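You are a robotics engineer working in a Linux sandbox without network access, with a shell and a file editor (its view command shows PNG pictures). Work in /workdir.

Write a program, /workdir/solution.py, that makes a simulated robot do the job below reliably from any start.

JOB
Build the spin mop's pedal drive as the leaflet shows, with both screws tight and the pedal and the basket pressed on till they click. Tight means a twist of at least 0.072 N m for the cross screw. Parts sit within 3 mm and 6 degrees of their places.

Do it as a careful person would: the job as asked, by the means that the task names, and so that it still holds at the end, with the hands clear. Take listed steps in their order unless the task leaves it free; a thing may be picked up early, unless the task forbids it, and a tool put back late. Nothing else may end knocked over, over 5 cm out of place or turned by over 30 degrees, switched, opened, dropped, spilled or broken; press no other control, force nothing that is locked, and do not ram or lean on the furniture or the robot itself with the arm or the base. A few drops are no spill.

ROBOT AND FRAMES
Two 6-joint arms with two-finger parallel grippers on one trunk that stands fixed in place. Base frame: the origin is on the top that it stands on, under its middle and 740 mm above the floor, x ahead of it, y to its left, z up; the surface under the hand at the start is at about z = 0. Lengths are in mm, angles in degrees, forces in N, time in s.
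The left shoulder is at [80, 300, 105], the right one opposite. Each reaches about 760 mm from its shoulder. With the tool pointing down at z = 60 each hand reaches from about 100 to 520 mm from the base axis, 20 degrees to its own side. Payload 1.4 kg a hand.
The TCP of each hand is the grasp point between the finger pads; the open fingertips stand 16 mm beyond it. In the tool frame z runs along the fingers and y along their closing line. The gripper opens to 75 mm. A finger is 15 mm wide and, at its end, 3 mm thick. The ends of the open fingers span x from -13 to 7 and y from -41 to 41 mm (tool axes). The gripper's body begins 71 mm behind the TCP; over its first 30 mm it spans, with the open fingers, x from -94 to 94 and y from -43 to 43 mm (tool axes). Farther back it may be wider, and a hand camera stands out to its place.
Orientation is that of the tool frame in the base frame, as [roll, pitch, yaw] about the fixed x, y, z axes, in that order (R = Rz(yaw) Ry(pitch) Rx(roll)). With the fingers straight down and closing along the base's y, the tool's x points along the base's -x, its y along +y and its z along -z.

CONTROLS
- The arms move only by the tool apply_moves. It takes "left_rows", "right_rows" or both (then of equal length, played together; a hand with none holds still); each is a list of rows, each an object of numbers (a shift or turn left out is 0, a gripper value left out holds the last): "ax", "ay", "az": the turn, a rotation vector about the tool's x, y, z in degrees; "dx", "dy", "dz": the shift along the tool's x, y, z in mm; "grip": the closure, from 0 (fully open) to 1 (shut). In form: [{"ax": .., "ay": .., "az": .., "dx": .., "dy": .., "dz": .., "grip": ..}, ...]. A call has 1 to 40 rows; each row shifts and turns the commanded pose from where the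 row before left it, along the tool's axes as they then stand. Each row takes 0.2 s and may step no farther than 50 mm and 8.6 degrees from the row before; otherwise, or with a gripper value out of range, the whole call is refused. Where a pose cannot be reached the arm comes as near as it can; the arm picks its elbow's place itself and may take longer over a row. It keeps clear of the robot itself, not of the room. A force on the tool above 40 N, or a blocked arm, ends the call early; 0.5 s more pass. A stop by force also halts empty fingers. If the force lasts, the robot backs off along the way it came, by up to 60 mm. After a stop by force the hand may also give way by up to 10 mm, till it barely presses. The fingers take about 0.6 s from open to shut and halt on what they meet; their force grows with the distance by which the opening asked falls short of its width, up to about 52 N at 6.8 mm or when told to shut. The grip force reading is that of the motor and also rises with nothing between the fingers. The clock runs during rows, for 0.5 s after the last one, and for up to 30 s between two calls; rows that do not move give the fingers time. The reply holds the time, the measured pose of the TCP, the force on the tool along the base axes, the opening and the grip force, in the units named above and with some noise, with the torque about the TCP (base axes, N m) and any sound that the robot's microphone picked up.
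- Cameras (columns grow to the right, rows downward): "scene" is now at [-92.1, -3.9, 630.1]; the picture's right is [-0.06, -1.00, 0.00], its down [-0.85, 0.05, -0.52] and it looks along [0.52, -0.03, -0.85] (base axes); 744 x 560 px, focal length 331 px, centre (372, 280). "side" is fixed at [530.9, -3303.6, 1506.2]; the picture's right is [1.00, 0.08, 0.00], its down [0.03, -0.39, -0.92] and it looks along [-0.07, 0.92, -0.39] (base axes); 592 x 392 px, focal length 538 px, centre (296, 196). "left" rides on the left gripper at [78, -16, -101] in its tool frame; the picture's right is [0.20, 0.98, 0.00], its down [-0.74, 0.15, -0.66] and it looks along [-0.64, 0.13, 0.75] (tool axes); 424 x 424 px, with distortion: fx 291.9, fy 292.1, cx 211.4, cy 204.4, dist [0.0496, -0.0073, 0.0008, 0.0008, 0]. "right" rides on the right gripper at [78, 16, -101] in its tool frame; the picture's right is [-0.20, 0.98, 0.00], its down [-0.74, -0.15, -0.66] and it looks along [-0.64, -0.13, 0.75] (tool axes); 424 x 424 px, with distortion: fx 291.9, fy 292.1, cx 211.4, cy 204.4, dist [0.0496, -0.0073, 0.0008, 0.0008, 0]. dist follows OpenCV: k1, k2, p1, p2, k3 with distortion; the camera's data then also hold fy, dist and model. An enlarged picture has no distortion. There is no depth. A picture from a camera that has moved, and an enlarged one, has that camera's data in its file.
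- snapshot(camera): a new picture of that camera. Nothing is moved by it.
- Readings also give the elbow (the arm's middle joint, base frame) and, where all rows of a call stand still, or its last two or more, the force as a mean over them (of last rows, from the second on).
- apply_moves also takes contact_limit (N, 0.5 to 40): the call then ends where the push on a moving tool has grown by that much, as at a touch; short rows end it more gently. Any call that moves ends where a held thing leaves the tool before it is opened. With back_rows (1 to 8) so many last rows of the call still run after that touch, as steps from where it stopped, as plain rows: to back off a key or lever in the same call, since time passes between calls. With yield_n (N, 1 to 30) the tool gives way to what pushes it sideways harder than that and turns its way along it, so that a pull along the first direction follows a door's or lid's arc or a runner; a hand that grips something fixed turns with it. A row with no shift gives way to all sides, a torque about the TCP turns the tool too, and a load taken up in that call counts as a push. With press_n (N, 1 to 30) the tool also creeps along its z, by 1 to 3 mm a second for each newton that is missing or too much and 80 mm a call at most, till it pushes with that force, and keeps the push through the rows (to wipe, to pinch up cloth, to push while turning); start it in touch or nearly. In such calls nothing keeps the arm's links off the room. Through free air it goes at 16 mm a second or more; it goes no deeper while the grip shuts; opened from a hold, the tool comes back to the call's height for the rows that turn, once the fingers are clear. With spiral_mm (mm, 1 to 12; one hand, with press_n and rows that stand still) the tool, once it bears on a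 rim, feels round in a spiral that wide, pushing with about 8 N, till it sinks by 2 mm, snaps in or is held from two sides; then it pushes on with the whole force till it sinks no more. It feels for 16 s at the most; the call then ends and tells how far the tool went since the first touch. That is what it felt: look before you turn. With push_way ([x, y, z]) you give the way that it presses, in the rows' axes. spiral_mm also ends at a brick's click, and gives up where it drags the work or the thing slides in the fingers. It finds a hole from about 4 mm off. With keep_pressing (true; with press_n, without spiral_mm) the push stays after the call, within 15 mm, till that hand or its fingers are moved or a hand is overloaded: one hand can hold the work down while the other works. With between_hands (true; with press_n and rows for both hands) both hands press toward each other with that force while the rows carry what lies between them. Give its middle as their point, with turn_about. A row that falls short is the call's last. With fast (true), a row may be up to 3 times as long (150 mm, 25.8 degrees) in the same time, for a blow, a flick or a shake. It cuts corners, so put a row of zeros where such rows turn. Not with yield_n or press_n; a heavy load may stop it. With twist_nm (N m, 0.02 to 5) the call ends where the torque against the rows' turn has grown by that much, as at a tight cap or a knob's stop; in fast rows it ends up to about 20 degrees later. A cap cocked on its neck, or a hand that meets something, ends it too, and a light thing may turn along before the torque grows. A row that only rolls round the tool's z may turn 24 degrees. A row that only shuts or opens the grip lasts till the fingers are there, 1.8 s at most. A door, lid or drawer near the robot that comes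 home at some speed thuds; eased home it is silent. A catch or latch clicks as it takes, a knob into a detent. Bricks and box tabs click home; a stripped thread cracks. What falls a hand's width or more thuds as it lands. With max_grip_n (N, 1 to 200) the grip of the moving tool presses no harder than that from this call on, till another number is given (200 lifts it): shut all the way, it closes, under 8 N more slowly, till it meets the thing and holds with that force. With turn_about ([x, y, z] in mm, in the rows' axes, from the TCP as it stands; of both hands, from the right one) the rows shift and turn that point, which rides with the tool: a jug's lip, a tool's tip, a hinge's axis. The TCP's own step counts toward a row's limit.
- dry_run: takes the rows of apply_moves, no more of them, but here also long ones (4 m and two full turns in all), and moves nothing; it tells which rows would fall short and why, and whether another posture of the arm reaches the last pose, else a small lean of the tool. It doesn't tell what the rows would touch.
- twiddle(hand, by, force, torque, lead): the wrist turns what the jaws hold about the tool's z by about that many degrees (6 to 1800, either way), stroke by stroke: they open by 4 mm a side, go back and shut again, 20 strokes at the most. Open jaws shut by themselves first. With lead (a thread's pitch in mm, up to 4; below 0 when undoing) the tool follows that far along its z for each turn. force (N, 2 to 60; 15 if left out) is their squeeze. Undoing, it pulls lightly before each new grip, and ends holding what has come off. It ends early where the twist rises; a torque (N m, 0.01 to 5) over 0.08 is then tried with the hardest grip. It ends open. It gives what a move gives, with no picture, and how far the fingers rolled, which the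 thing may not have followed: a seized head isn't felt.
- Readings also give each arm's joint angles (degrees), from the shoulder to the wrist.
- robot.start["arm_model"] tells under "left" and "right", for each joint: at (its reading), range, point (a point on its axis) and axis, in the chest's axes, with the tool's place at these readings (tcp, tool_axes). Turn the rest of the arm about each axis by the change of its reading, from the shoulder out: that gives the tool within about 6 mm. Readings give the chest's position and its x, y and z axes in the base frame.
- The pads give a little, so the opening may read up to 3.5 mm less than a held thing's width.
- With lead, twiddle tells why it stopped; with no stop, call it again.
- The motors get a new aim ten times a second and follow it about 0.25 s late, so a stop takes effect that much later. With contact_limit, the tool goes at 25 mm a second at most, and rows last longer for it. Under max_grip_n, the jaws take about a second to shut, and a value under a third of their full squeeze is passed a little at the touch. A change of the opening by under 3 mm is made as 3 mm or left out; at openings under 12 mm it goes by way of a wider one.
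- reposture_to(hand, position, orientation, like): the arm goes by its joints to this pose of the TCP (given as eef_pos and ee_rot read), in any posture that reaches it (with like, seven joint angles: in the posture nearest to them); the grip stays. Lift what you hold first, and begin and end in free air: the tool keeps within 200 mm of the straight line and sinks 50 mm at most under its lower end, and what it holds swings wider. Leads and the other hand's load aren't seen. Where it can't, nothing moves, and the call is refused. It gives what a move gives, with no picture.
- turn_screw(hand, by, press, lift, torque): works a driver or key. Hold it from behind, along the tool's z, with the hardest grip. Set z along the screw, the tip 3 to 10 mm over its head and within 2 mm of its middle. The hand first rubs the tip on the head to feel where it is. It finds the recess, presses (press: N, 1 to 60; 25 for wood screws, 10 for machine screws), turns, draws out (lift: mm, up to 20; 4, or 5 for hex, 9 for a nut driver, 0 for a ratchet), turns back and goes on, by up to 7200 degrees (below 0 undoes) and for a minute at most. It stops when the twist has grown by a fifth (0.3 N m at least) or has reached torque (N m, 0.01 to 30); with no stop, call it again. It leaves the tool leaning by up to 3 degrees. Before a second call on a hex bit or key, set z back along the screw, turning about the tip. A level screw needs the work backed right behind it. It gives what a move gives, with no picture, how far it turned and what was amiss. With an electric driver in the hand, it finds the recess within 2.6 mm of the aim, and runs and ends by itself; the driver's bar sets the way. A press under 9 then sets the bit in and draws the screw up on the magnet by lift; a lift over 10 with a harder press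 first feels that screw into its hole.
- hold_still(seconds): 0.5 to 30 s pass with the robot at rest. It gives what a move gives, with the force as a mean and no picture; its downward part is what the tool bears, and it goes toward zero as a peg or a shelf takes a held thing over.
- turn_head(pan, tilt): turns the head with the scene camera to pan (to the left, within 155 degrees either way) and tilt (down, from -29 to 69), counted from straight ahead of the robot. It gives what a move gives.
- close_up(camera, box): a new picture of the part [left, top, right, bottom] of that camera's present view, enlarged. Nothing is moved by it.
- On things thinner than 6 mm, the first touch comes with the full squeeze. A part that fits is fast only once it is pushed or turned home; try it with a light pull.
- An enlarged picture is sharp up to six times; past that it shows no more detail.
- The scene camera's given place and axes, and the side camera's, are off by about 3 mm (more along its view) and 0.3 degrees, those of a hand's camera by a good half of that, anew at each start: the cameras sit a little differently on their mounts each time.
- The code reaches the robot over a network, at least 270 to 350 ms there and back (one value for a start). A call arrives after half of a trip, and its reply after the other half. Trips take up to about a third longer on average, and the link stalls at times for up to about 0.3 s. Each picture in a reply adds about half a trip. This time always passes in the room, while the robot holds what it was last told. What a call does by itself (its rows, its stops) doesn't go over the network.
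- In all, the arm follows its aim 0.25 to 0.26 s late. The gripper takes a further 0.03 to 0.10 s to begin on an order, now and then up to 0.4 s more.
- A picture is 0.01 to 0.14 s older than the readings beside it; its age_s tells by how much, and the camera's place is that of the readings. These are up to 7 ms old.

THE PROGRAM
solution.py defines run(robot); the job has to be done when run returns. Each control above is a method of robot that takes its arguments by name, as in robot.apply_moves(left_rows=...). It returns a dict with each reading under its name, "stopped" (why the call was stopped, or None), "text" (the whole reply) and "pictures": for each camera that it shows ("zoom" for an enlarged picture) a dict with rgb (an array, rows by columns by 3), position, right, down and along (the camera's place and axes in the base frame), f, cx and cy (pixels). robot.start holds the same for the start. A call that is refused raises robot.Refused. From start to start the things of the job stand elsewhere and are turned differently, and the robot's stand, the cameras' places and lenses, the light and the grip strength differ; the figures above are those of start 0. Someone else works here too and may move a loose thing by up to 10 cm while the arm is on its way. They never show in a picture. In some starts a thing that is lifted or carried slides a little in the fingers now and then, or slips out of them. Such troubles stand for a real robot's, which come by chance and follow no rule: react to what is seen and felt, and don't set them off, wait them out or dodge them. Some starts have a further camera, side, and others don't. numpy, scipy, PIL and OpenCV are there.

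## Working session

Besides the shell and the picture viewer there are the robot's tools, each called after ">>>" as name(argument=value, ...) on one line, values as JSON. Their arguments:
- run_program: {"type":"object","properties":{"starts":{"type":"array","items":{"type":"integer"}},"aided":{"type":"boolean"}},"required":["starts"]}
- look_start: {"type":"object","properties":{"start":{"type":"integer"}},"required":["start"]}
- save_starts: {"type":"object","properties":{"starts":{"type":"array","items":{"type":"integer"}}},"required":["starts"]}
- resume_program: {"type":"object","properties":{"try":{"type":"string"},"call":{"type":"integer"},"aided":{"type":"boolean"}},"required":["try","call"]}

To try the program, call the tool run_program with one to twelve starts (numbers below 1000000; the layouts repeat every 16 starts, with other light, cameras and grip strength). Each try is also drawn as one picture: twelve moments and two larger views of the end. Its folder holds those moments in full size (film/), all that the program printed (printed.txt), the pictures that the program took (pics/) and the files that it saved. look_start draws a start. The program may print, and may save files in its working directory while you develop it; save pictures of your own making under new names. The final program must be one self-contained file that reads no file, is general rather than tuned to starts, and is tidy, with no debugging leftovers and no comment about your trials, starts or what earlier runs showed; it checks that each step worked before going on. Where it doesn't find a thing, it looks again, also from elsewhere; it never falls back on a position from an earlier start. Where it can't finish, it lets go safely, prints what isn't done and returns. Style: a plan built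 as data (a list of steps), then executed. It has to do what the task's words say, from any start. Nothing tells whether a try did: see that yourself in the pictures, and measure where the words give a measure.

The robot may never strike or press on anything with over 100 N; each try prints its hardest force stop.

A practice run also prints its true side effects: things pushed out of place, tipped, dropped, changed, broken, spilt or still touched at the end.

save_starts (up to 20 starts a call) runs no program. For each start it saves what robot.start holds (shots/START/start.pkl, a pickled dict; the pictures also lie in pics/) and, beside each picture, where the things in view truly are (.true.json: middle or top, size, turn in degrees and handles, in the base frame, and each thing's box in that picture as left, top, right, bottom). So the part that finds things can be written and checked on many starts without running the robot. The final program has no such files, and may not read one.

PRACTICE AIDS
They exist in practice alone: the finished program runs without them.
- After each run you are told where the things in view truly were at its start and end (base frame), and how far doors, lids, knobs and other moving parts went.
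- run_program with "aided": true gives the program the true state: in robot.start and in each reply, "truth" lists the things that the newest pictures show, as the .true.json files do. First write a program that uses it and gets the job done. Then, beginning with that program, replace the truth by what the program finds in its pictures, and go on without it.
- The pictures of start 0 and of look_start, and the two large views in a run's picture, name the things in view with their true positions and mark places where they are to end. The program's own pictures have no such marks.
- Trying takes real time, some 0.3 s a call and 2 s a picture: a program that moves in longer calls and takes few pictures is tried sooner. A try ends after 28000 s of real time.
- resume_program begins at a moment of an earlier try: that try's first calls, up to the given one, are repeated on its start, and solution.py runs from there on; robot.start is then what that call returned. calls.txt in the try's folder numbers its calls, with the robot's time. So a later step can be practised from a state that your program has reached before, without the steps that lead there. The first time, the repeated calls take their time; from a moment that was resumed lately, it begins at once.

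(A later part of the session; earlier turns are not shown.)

>>> run_program(starts=[0,7,2,10])

```text
start 0: the program ran to its end; ended at 68 s after 59 calls; force stops 0; side effects: none; picture: runs/005_start0/film.png
truly, at the start (base frame, mm): gear housing middle [406.0, -62.0, 18.0], turned -104.0 degrees; toothed bar middle [83.0, 128.0, 10.0], turned 140.0 degrees; return spring middle [401.0, 127.0, 12.0], turned 106.0 degrees; yellow gear middle [336.0, -227.0, 15.0], turned -73.0 degrees; red spindle middle [394.0, -335.0, 32.0], turned -108.0 degrees; white gear middle [275.0, 192.0, 15.0], turned 54.0 degrees; gear cover middle [410.0, 322.0, 19.0], turned 103.0 degrees; cross screw middle [181.0, -196.0, 3.0], turned -71.0 degrees; spin basket middle [543.0, -256.0, 31.0], turned 88.0 degrees; pedal middle [361.0, -454.0, 8.0], turned -17.0 degrees; screw block middle [249.0, -336.0, 6.0], turned -90.0 degrees; spring rest middle [401.0, 126.0, 5.0], turned -74.0 degrees; leaflet middle [615.0, 150.0, 133.0], turned -90.0 degrees; cross screwdriver middle [200.0, -60.0, 15.0], turned -121.0 degrees
truly, at the end (base frame, mm): gear housing middle [406.0, -62.0, 18.0], turned -104.0 degrees; toothed bar middle [83.0, 128.0, 10.0], turned 140.0 degrees; return spring middle [401.0, 127.0, 12.0], turned 106.0 degrees; yellow gear middle [336.0, -227.0, 15.0], turned -73.0 degrees; red spindle middle [394.0, -335.0, 32.0], turned -108.0 degrees; white gear middle [275.0, 192.0, 15.0], turned 54.0 degrees; gear cover middle [410.0, 322.0, 19.0], turned 103.0 degrees; cross screw middle [181.0, -196.0, 3.0], turned -71.0 degrees; spin basket middle [543.0, -256.0, 31.0], turned 88.0 degrees; pedal middle [361.0, -454.0, 8.0],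 turned -17.0 degrees; screw block middle [249.0, -336.0, 6.0], turned -90.0 degrees; cross screwdriver middle [200.0, -60.0, 15.0], turned -121.0 degrees; spring rest middle [401.0, 126.0, 5.0], turned -74.0 degrees; leaflet middle [615.0, 150.0, 133.0], turned -90.0 degrees
.21 -0.24] None
[0.2 0.2 0.2 0.2 0.2 0.2] [ 0.1  -0.28 -0.39 -0.24 -0.39 -0.42] [-0.09 -0.42 -0.29 -0.29 -0.37 -0.34] None
[0.2 0.2 0.2 0.2 0.2 0.2] [-0.09 -0.3  -0.54 -0.19 -0.1  -0.23] [-0.04 -0.14 -0.4  -0.1  -0.14 -0.38] None
[0.2 0.2 0.2 0.2 0.2 0.2] [-0.24 -0.43 -0.4  -0.16 -0.18 -0.38] [-0.18 -0.26 -0.52 -0.2  -0.3  -0.53] None
[-0.5 -0.5 -0.5 -0.5 -0.5 -0.5] [-0.1   0.04  0.08  0.3   0.24  0.19] [0.01 0.21 0.02 0.19 0.23 0.17] None
[-0.5 -0.5 -0.5 -0.5 -0.5 -0.5] [0.19 0.52 0.52 0.24 0.13 0.39] [0.18 0.45 0.39 0.44 0.1  0.2 ] None
[-0.5 -0.5 -0.5 -0.5 -0.5 -0.5] [0.32 0.71 0.15 0.39 0.19 0.25] [0.06 0.65 0.05 0.54 0.18 0.22] None
[-0.5 -0.5 -0.5 -0.5 -0.5 -0.5] [0.4  0.47 0.54 0.41 0.02 0.18] [0.11 0.44 0.41 0.27 0.03 0.17] None
[-0.5 -0.5 -0.5 -0.5 -0.5 -0.5] [0.33 0.48 0.18 0.35 0.02 0.06] [0.19 0.45 0.66 0.31 0.47 0.3 ] None
[-0.5 -0.5 -0.5 -0.5 -0.5 -0.5] [0.27 0.5  0.36 0.35 0.5  0.42] [0.25 0.48 0.59 0.43 0.18 0.34] None
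[  0. -25.  15.   0.   0.   0.] [ 0.05  0.46 -0.4   0.24  0.02  0.05] [ 0.2   0.18 -0.71 -0.86  0.05  0.09] None
[3. 3. 3. 3. 3. 3.] [-0.29 -0.22 -0.67 -0.1  -0.28 -0.33] [-0.68  0.09 -0.54 -0.21  0.07  0.24] None
[-3. -3. -3. -3. -3. -3.] [0.47 0.26 0.49 0.34 0.09 0.21] [0.07 0.06 0.72 0.32 0.33 0.3 ] None
[-3. -3. -3. -3. -3. -3.] [ 0.26  0.14  0.5  -0.04  0.04  0.03] [0.08 0.33 0.3  0.45 0.31 0.25] None
[3. 3. 3. 3. 3. 3.] [-0.18 -0.15 -0.38 -0.47 -0.19 -0.38] [-0.48 -0.05 -0.37 -0.49  0.   -0.2 ] None
[  0.   0.   0. -40.   0.   0.] [-0.2  -0.23  0.37  0.26  0.07  0.13] [-0.24 -0.04 -0.25  0.78  0.27 -0.11] None
[3. 3. 3. 3. 3. 3.] [-0.32 -0.64 -0.02 -0.61 -0.17 -0.29] [-0.02 -0.33 -0.27 -0.37 -0.47 -0.32] None
[-3. -3. -3. -3. -3. -3.] [0.05 0.05 0.93 0.22 0.45 0.42] [ 0.5   0.15  0.73  0.81 -0.22  0.09] None
[-3. -3. -3. -3. -3. -3.] [ 0.6   0.21  0.67  0.46 -0.27  0.2 ] [ 0.41  0.08  0.62  0.64 -0.1   0.31] None
[3. 3. 3. 3. 3. 3.] [-0.04 -0.48  0.11 -0.93 -0.37 -0.43] [-0.47 -0.1  -0.25 -0.65  0.11 -0.18] None
[ 0.  0.  0. 40. 35. 60.] [-0.07  0.07  0.18 -0.36 -0.18 -0.05] [ 0.05  0.17 -0.28 -0.39 -0.32 -0.67] None
[3. 3. 3. 3. 3. 3.] [-0.21 -0.38 -0.38 -0.25 -0.56 -0.53] [-0.2  -0.28 -0.3  -0.05 -0.29 -0.08] None
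[-3. -3. -3. -3. -3. -3.] [ 0.64  0.43  0.27  0.34  0.25 -0.14] [ 0.36  0.17  0.46  0.52  0.2  -0.  ] None
[-3. -3. -3. -3. -3. -3.] [ 0.62  0.39  0.2   0.54  0.11 -0.11] [0.16 0.05 0.79 0.28 0.2  0.14] None
[3. 3. 3. 3. 3. 3.] [-0.69  0.14 -0.72  0.33 -0.04  0.39] [-0.23 -0.52 -0.36 -0.14 -0.29 -0.04] None

start 7: the program ran to its end; ended at 71 s after 59 calls; force stops 0; side effects: none; picture: runs/005_start7/film.png
truly, at the start (base frame, mm): gear housing middle [406.0, -89.0, 18.0], turned 114.0 degrees; toothed bar middle [137.0, 98.0, 10.0], turned -109.0 degrees; yellow gear middle [142.0, 6.0, 15.0], turned 127.0 degrees; red spindle middle [202.0, -227.0, 32.0], turned -136.0 degrees; white gear middle [335.0, 225.0, 15.0], turned 175.0 degrees; gear cover middle [280.0, 353.0, 19.0], turned 19.0 degrees; cross screw middle [361.0, -447.0, 3.0], turned -90.0 degrees; spin basket middle [369.0, -341.0, 31.0], turned -95.0 degrees; pedal middle [589.0, -246.0, 8.0], turned 121.0 degrees; screw block middle [258.0, -324.0, 6.0], turned -90.0 degrees; spring rest middle [459.0, 85.0, 5.0], turned -59.0 degrees; leaflet middle [625.0, 162.0, 133.0], turned -90.0 degrees; cross screwdriver middle [238.0, -59.0, 15.0], turned -90.0 degrees
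truly, at the end (base frame, mm): gear housing middle [406.0, -89.0, 18.0], turned 114.0 degrees; toothed bar middle [137.0, 98.0, 10.0], turned -109.0 degrees; return spring middle [458.0, 86.0, 12.0], turned 121.0 degrees; yellow gear middle [142.0, 6.0, 15.0], turned 127.0 degrees; red spindle middle [202.0, -227.0, 32.0], turned -136.0 degrees; white gear middle [335.0, 225.0, 15.0], turned 175.0 degrees; gear cover middle [280.0, 353.0, 19.0], turned 19.0 degrees; cross screw middle [277.0, -67.0, 3.0], turned 34.0 degrees; spin basket middle [369.0, -341.0, 31.0], turned -95.0 degrees; pedal middle [589.0, -246.0, 8.0], turned 121.0 degrees; screw block middle [258.0, -324.0, 6.0], turned -90.0 degrees; cross screwdriver middle [238.0, -59.0, 15.0], turned -90.0 degrees; spring rest middle [459.0, 85.0, 5.0], turned -59.0 degrees; leaflet middle [625.0, 162.0, 133.0], turned -90.0 degrees
.19 -0.16] None
[0.2 0.2 0.2 0.2 0.2 0.2] [-0.24 -0.53 -0.1  -0.17 -0.28 -0.38] [-0.15 -0.28 -0.48 -0.23 -0.26 -0.27] None
[0.2 0.2 0.2 0.2 0.2 0.2] [-0.21 -0.43 -0.29 -0.12 -0.21 -0.2 ] [-0.18 -0.31 -0.33 -0.2  -0.21 -0.24] None
[0.2 0.2 0.2 0.2 0.2 0.2] [-0.26 -0.47 -0.35 -0.16 -0.17 -0.36] [-0.24 -0.45 -0.17 -0.27 -0.28 -0.38] None
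[-0.5 -0.5 -0.5 -0.5 -0.5 -0.5] [ 0.13 -0.03  0.16  0.06 -0.08 -0.05] [ 0.13  0.15  0.19  0.27  0.1  -0.05] None
[-0.5 -0.5 -0.5 -0.5 -0.5 -0.5] [0.1  0.55 0.54 0.3  0.32 0.38] [0.2  0.66 0.3  0.22 0.21 0.28] None
[-0.5 -0.5 -0.5 -0.5 -0.5 -0.5] [0.23 0.62 0.54 0.19 0.3  0.34] [ 0.35  0.48  0.62  0.04  0.04 -0.06] None
[-0.5 -0.5 -0.5 -0.5 -0.5 -0.5] [0.35 0.72 0.41 0.39 0.16 0.43] [0.01 0.45 0.52 0.27 0.56 0.37] None
[-0.5 -0.5 -0.5 -0.5 -0.5 -0.5] [0.22 0.54 0.49 0.38 0.2  0.45] [0.16 0.8  0.28 0.34 0.2  0.42] None
[-0.5 -0.5 -0.5 -0.5 -0.5 -0.5] [0.26 0.75 0.14 0.41 0.18 0.33] [0.28 0.77 0.22 0.51 0.15 0.21] None
[  0. -25.  15.   0.   0.   0.] [ 0.07  0.49 -0.64  0.65  0.25  0.12] [ 0.33  0.59 -0.65  0.76 -0.01 -0.03] None
[3. 3. 3. 3. 3. 3.] [-0.24 -0.58 -0.11 -0.59 -0.15 -0.29] [ 0.09 -0.03 -0.66 -0.22 -0.44 -0.5 ] None
[-3. -3. -3. -3. -3. -3.] [0.06 0.3  0.69 0.01 0.56 0.58] [0.01 0.32 0.35 0.34 0.32 0.73] None
[-3. -3. -3. -3. -3. -3.] [0.1  0.13 0.71 0.33 0.43 0.56] [-0.39 -0.04  1.04  0.37  0.54  0.72] None
[3. 3. 3. 3. 3. 3.] [-0.38 -0.34 -0.45 -0.31 -0.11 -0.02] [-0.65 -0.47 -0.36 -0.17 -0.02 -0.05] None
[  0.   0.   0. -40.   0.   0.] [-0.14 -0.18 -0.09  0.86  0.07 -0.16] [ 0.11 -0.12  0.11  1.02 -0.26 -0.18] None
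[3. 3. 3. 3. 3. 3.] [-0.38  0.07 -0.8  -0.54 -0.18 -0.42] [-0.11  0.01 -0.72 -0.36 -0.33 -0.5 ] None
[-3. -3. -3. -3. -3. -3.] [0.31 0.3  0.21 0.59 0.02 0.3 ] [0.03 0.26 0.84 0.2  0.18 0.39] None
[-3. -3. -3. -3. -3. -3.] [-0.13  0.28  0.36  0.86  0.74  0.33] [ 0.54  0.1   0.84  0.49 -0.1   0.14] None
[3. 3. 3. 3. 3. 3.] [-0.03 -0.45 -0.35 -0.51 -0.55 -0.59] [-0.27 -0.32 -0.44 -0.34 -0.09 -0.22] None
[ 0.  0.  0. 40. 35. 60.] [ 0.    0.01 -0.15  0.02 -0.46 -0.31] [-0.34 -0.07 -0.02 -0.23 -0.01  0.07] None
[3. 3. 3. 3. 3. 3.] [-0.01 -0.54 -0.37 -0.3  -0.64 -0.5 ] [ 0.01 -0.72 -0.23 -0.46 -0.5  -0.71] None
[-3. -3. -3. -3. -3. -3.] [ 0.72  0.12  0.53  0.16 -0.13 -0.54] [0.14 0.51 0.06 1.07 0.46 0.59] None
[-3. -3. -3. -3. -3. -3.] [0.31 0.29 0.21 0.39 0.2  0.02] [-0.12  0.48  0.12  0.83  0.46  0.57] None
[3. 3. 3. 3. 3. 3.] [-0.35 -0.15 -0.41 -0.34 -0.17 -0.26] [ 0.13 -0.41 -0.03 -0.69 -0.59 -0.79] None

start 2: the program ran to its end; ended at 72 s after 59 calls; force stops 0; side effects: none; picture: runs/005_start2/film.png
truly, at the start (base frame, mm): gear housing middle [366.0, -124.0, 18.0], turned -88.0 degrees; toothed bar middle [345.0, 61.0, 10.0], turned -102.0 degrees; return spring middle [448.0, 30.0, 12.0], turned 79.0 degrees; yellow gear middle [177.0, -309.0, 15.0], turned -57.0 degrees; red spindle middle [533.0, -158.0, 32.0], turned 176.0 degrees; white gear middle [123.0, 130.0, 15.0], turned 178.0 degrees; gear cover middle [376.0, 200.0, 19.0], turned 176.0 degrees; cross screw middle [492.0, -178.0, 3.0], turned -1.0 degrees; spin basket middle [407.0, -394.0, 31.0], turned 94.0 degrees; pedal middle [547.0, -275.0, 8.0], turned -150.0 degrees; screw block middle [253.0, -353.0, 6.0], turned -91.0 degrees; leaflet middle [608.0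, 121.0, 133.0], turned -89.0 degrees; spring rest middle [448.0, 29.0, 5.0], turned -101.0 degrees; cross screwdriver middle [226.0, -82.0, 15.0], turned -97.0 degrees
truly, at the end (base frame, mm): gear housing middle [366.0, -124.0, 18.0], turned -88.0 degrees; toothed bar middle [345.0, 61.0, 10.0], turned -102.0 degrees; return spring middle [448.0, 30.0, 12.0], turned 79.0 degrees; yellow gear middle [177.0, -309.0, 15.0], turned -57.0 degrees; red spindle middle [533.0, -158.0, 32.0], turned 176.0 degrees; white gear middle [123.0, 130.0, 15.0], turned 178.0 degrees; gear cover middle [376.0, 200.0, 19.0], turned 176.0 degrees; cross screw middle [492.0, -178.0, 3.0], turned -1.0 degrees; spin basket middle [407.0, -394.0, 31.0], turned 94.0 degrees; pedal middle [547.0, -275.0, 8.0], turned -150.0 degrees; screw block middle [253.0, -353.0, 6.0], turned -91.0 degrees; cross screwdriver middle [226.0, -82.0, 15.0], turned -97.0 degrees; spring rest middle [448.0, 29.0, 5.0], turned -101.0 degrees; leaflet middle [608.0, 121.0, 133.0], turned -89.0 degrees
 0.2] [-0.29 -0.36 -0.05 -0.28 -0.13  0.06] [-0.25 -0.37 -0.38 -0.37 -0.28 -0.47] None
[0.2 0.2 0.2 0.2 0.2 0.2] [-0.08 -0.48 -0.22 -0.33 -0.29 -0.15] [-0.18 -0.19 -0.57 -0.18 -0.22 -0.34] None
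[0.2 0.2 0.2 0.2 0.2 0.2] [-0.31 -0.34 -0.14 -0.2  -0.26 -0.11] [-0.15 -0.19 -0.64  0.06 -0.25 -0.07] None
[-0.5 -0.5 -0.5 -0.5 -0.5 -0.5] [ 0.09  0.14  0.37 -0.    0.02  0.09] [-0.    0.3  -0.18  0.51  0.15  0.38] None
[-0.5 -0.5 -0.5 -0.5 -0.5 -0.5] [0.33 0.28 0.56 0.24 0.31 0.25] [ 0.    0.74 -0.01  0.47  0.34  0.47] None
[-0.5 -0.5 -0.5 -0.5 -0.5 -0.5] [0.32 0.5  0.44 0.41 0.38 0.26] [0.1  0.8  0.13 0.62 0.21 0.47] None
[-0.5 -0.5 -0.5 -0.5 -0.5 -0.5] [0.38 0.49 0.16 0.58 0.31 0.1 ] [0.04 0.12 0.42 0.29 0.28 0.44] None
[-0.5 -0.5 -0.5 -0.5 -0.5 -0.5] [0.09 0.31 0.52 0.58 0.59 0.39] [ 0.19  0.48 -0.14  0.57  0.18  0.29] None
[-0.5 -0.5 -0.5 -0.5 -0.5 -0.5] [0.02 0.27 0.76 0.48 0.59 0.37] [0.21 0.48 0.3  0.41 0.27 0.29] None
[  0. -25.  15.   0.   0.   0.] [-0.27  0.14 -0.29 -0.04  0.26  0.34] [ 0.13  0.77 -0.99  0.61  0.03  0.07] None
[3. 3. 3. 3. 3. 3.] [-0.46 -0.13 -0.32 -0.42 -0.09  0.31] [-0.39 -0.27  0.14 -0.75 -0.2  -0.05] None
[-3. -3. -3. -3. -3. -3.] [-0.24  0.55  0.19  0.26  0.66  0.58] [ 0.27 -0.03  0.82  0.31  0.24  0.31] None
[-3. -3. -3. -3. -3. -3.] [-0.43  0.38  0.78 -0.2   0.6   0.85] [ 0.74 -0.02  0.8   0.43  0.01 -0.4 ] None
[3. 3. 3. 3. 3. 3.] [-1.04 -0.08  0.02 -1.04 -0.    0.4 ] [ 0.45 -0.43  0.   -0.57 -0.63 -1.3 ] None
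[  0.   0.   0. -40.   0.   0.] [-0.19  0.33 -0.29  0.75 -0.   -0.05] [ 0.06  0.24 -0.07  0.43 -0.37  0.02] None
[3. 3. 3. 3. 3. 3.] [-0.79  0.16 -1.28 -0.02  0.42 -0.02] [-0.15 -0.19 -0.55 -0.32 -0.3  -0.48] None
[-3. -3. -3. -3. -3. -3.] [-0.22  1.17 -0.81  1.04  0.74  0.37] [-0.16  0.56 -0.13  0.97  0.44  0.52] None
[-3. -3. -3. -3. -3. -3.] [ 0.58  0.69 -0.36  0.97 -0.02 -0.  ] [-0.18  0.6  -0.07  1.2   0.76  0.52] None
[3. 3. 3. 3. 3. 3.] [-0.   -0.19 -0.8   0.09 -0.41 -0.41] [-0.46 -0.49 -0.29 -0.22  0.01 -0.22] None
[ 0.  0.  0. 40. 35. 60.] [-0.01 -0.04 -0.27 -0.39 -0.63 -0.63] [ 0.22 -0.38  0.47 -1.01 -0.81 -1.16] None
[3. 3. 3. 3. 3. 3.] [-0.35 -0.17 -0.46 -0.35 -0.43 -0.18] [-0.23 -0.44 -0.33 -0.37 -0.5  -0.45] None
[-3. -3. -3. -3. -3. -3.] [0.24 0.4  0.29 0.47 0.48 0.36] [0.4  0.57 0.03 0.46 0.19 0.21] None
[-3. -3. -3. -3. -3. -3.] [ 0.26  0.42  0.33  0.03 -0.21 -0.3 ] [ 0.61  0.75  0.15  0.17 -0.1   0.07] None
[3. 3. 3. 3. 3. 3.] [ 0.08 -0.15 -0.25 -0.9  -0.69 -0.39] [-0.51  0.4  -0.91 -0.18 -0.04 -0.02] None

start 10: the program ran to its end; ended at 68 s after 59 calls; force stops 0; side effects: none; picture: runs/005_start10/film.png
truly, at the start (base frame, mm): gear housing middle [384.0, -29.0, 18.0], turned -83.0 degrees; toothed bar middle [359.0, 160.0, 10.0], turned -84.0 degrees; yellow gear middle [381.0, -234.0, 15.0], turned -135.0 degrees; red spindle middle [590.0, -182.0, 32.0], turned 126.0 degrees; white gear middle [191.0, 132.0, 15.0], turned -117.0 degrees; gear cover middle [403.0, 326.0, 19.0], turned -92.0 degrees; spin basket middle [433.0, -422.0, 31.0], turned -51.0 degrees; pedal middle [101.0, -138.0, 8.0], turned 67.0 degrees; screw block middle [268.0, -318.0, 6.0], turned -89.0 degrees; spring rest middle [476.0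, 108.0, 5.0], turned -58.0 degrees; leaflet middle [622.0, 176.0, 133.0], turned -91.0 degrees; cross screwdriver middle [246.0, -75.0, 15.0], turned -100.0 degrees
truly, at the end (base frame, mm): gear housing middle [384.0, -29.0, 18.0], turned -83.0 degrees; toothed bar middle [359.0, 160.0, 10.0], turned -84.0 degrees; return spring middle [475.0, 109.0, 12.0], turned 122.0 degrees; yellow gear middle [381.0, -234.0, 15.0], turned -135.0 degrees; red spindle middle [590.0, -182.0, 32.0], turned 126.0 degrees; white gear middle [191.0, 132.0, 15.0], turned -117.0 degrees; gear cover middle [403.0, 326.0, 19.0], turned -92.0 degrees; spin basket middle [433.0, -422.0, 31.0], turned -51.0 degrees; pedal middle [101.0, -138.0, 8.0], turned 67.0 degrees; screw block middle [268.0, -318.0, 6.0], turned -89.0 degrees; cross screwdriver middle [246.0, -75.0, 15.0], turned -100.0 degrees; spring rest middle [476.0, 108.0, 5.0], turned -58.0 degrees; leaflet middle [622.0, 176.0, 133.0], turned -91.0 degrees
.41 -0.25] None
[0.2 0.2 0.2 0.2 0.2 0.2] [-0.3  -0.13 -0.32  0.05 -0.18 -0.22] [-0.25 -0.31 -0.22 -0.27 -0.07 -0.27] None
[0.2 0.2 0.2 0.2 0.2 0.2] [-0.19 -0.13 -0.35  0.14 -0.35 -0.33] [-0.19 -0.45 -0.26 -0.43 -0.29 -0.13] None
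[0.2 0.2 0.2 0.2 0.2 0.2] [-0.32 -0.26 -0.39 -0.   -0.05  0.  ] [-0.15 -0.36 -0.24 -0.28 -0.37 -0.27] None
[-0.5 -0.5 -0.5 -0.5 -0.5 -0.5] [-0.17  0.25  0.02  0.06  0.36  0.35] [0.06 0.16 0.17 0.19 0.04 0.22] None
[-0.5 -0.5 -0.5 -0.5 -0.5 -0.5] [0.12 0.49 0.34 0.07 0.35 0.46] [0.16 0.59 0.33 0.37 0.43 0.42] None
[-0.5 -0.5 -0.5 -0.5 -0.5 -0.5] [0.34 0.47 0.61 0.07 0.17 0.14] [0.15 0.6  0.26 0.48 0.28 0.23] None
[-0.5 -0.5 -0.5 -0.5 -0.5 -0.5] [ 0.35  0.55  0.39  0.28 -0.    0.04] [0.11 0.39 0.26 0.28 0.15 0.27] None
[-0.5 -0.5 -0.5 -0.5 -0.5 -0.5] [0.14 0.65 0.16 0.4  0.46 0.24] [0.09 0.24 0.61 0.16 0.1  0.38] None
[-0.5 -0.5 -0.5 -0.5 -0.5 -0.5] [0.29 0.6  0.3  0.3  0.35 0.21] [0.19 0.25 0.54 0.11 0.33 0.11] None
[  0. -25.  15.   0.   0.   0.] [-0.01  0.31 -0.46  0.05  0.15  0.1 ] [ 0.11  0.05 -0.29 -0.06  0.09 -0.01] None
[3. 3. 3. 3. 3. 3.] [-0.51 -0.19 -0.48 -0.39  0.02 -0.02] [-0.12 -0.41 -0.13 -0.64 -0.06 -0.3 ] None
[-3. -3. -3. -3. -3. -3.] [0.28 0.44 0.3  0.56 0.19 0.2 ] [0.29 0.48 0.43 0.3  0.04 0.1 ] None
[-3. -3. -3. -3. -3. -3.] [0.27 0.06 0.73 0.3  0.21 0.08] [-0.09  0.43  0.49  0.26  0.31  0.39] None
[3. 3. 3. 3. 3. 3.] [-0.19 -0.37 -0.19 -0.43 -0.19 -0.19] [-0.4  -0.19 -0.09 -0.71 -0.09 -0.18] None
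[  0.   0.   0. -40.   0.   0.] [-0.05 -0.16 -0.15  0.71  0.07 -0.11] [-0.08 -0.25  0.2   0.66  0.07  0.03] None
[3. 3. 3. 3. 3. 3.] [-0.21 -0.64 -0.01 -0.21 -0.16 -0.43] [ 0.18 -0.17 -0.37 -0.34 -0.63 -0.48] None
[-3. -3. -3. -3. -3. -3.] [ 0.28 -0.04  0.42  0.92 -0.03  0.23] [0.09 0.37 0.35 0.78 0.2  0.45] None
[-3. -3. -3. -3. -3. -3.] [0.06 0.19 0.52 0.39 0.27 0.12] [ 0.29  0.27  0.19  0.95 -0.04  0.03] None
[3. 3. 3. 3. 3. 3.] [-0.   -0.08 -0.73 -0.19 -0.53 -0.32] [-0.21 -0.34 -0.71  0.05 -0.31 -0.36] None
[ 0.  0.  0. 40. 35. 60.] [-0.18  0.29 -0.26  0.09 -0.3   0.11] [ 0.26 -0.03 -0.07 -0.69 -0.44 -0.7 ] None
[3. 3. 3. 3. 3. 3.] [-0.01 -0.29 -0.44 -0.41 -0.5  -0.46] [-0.15 -0.91  0.03 -0.35 -0.54 -0.49] None
[-3. -3. -3. -3. -3. -3.] [ 0.54  0.18  0.55  0.14  0.16 -0.31] [-0.18  0.27  0.46  0.75  0.53  0.72] None
[-3. -3. -3. -3. -3. -3.] [0.28 0.07 0.33 0.55 0.21 0.  ] [-0.17  0.52  0.04  0.83  0.56  0.56] None
[3. 3. 3. 3. 3. 3.] [-0.32 -0.44 -0.32 -0.33 -0.27 -0.47] [-0.38 -0.16 -0.35 -0.21 -0.19 -0.13] None
```

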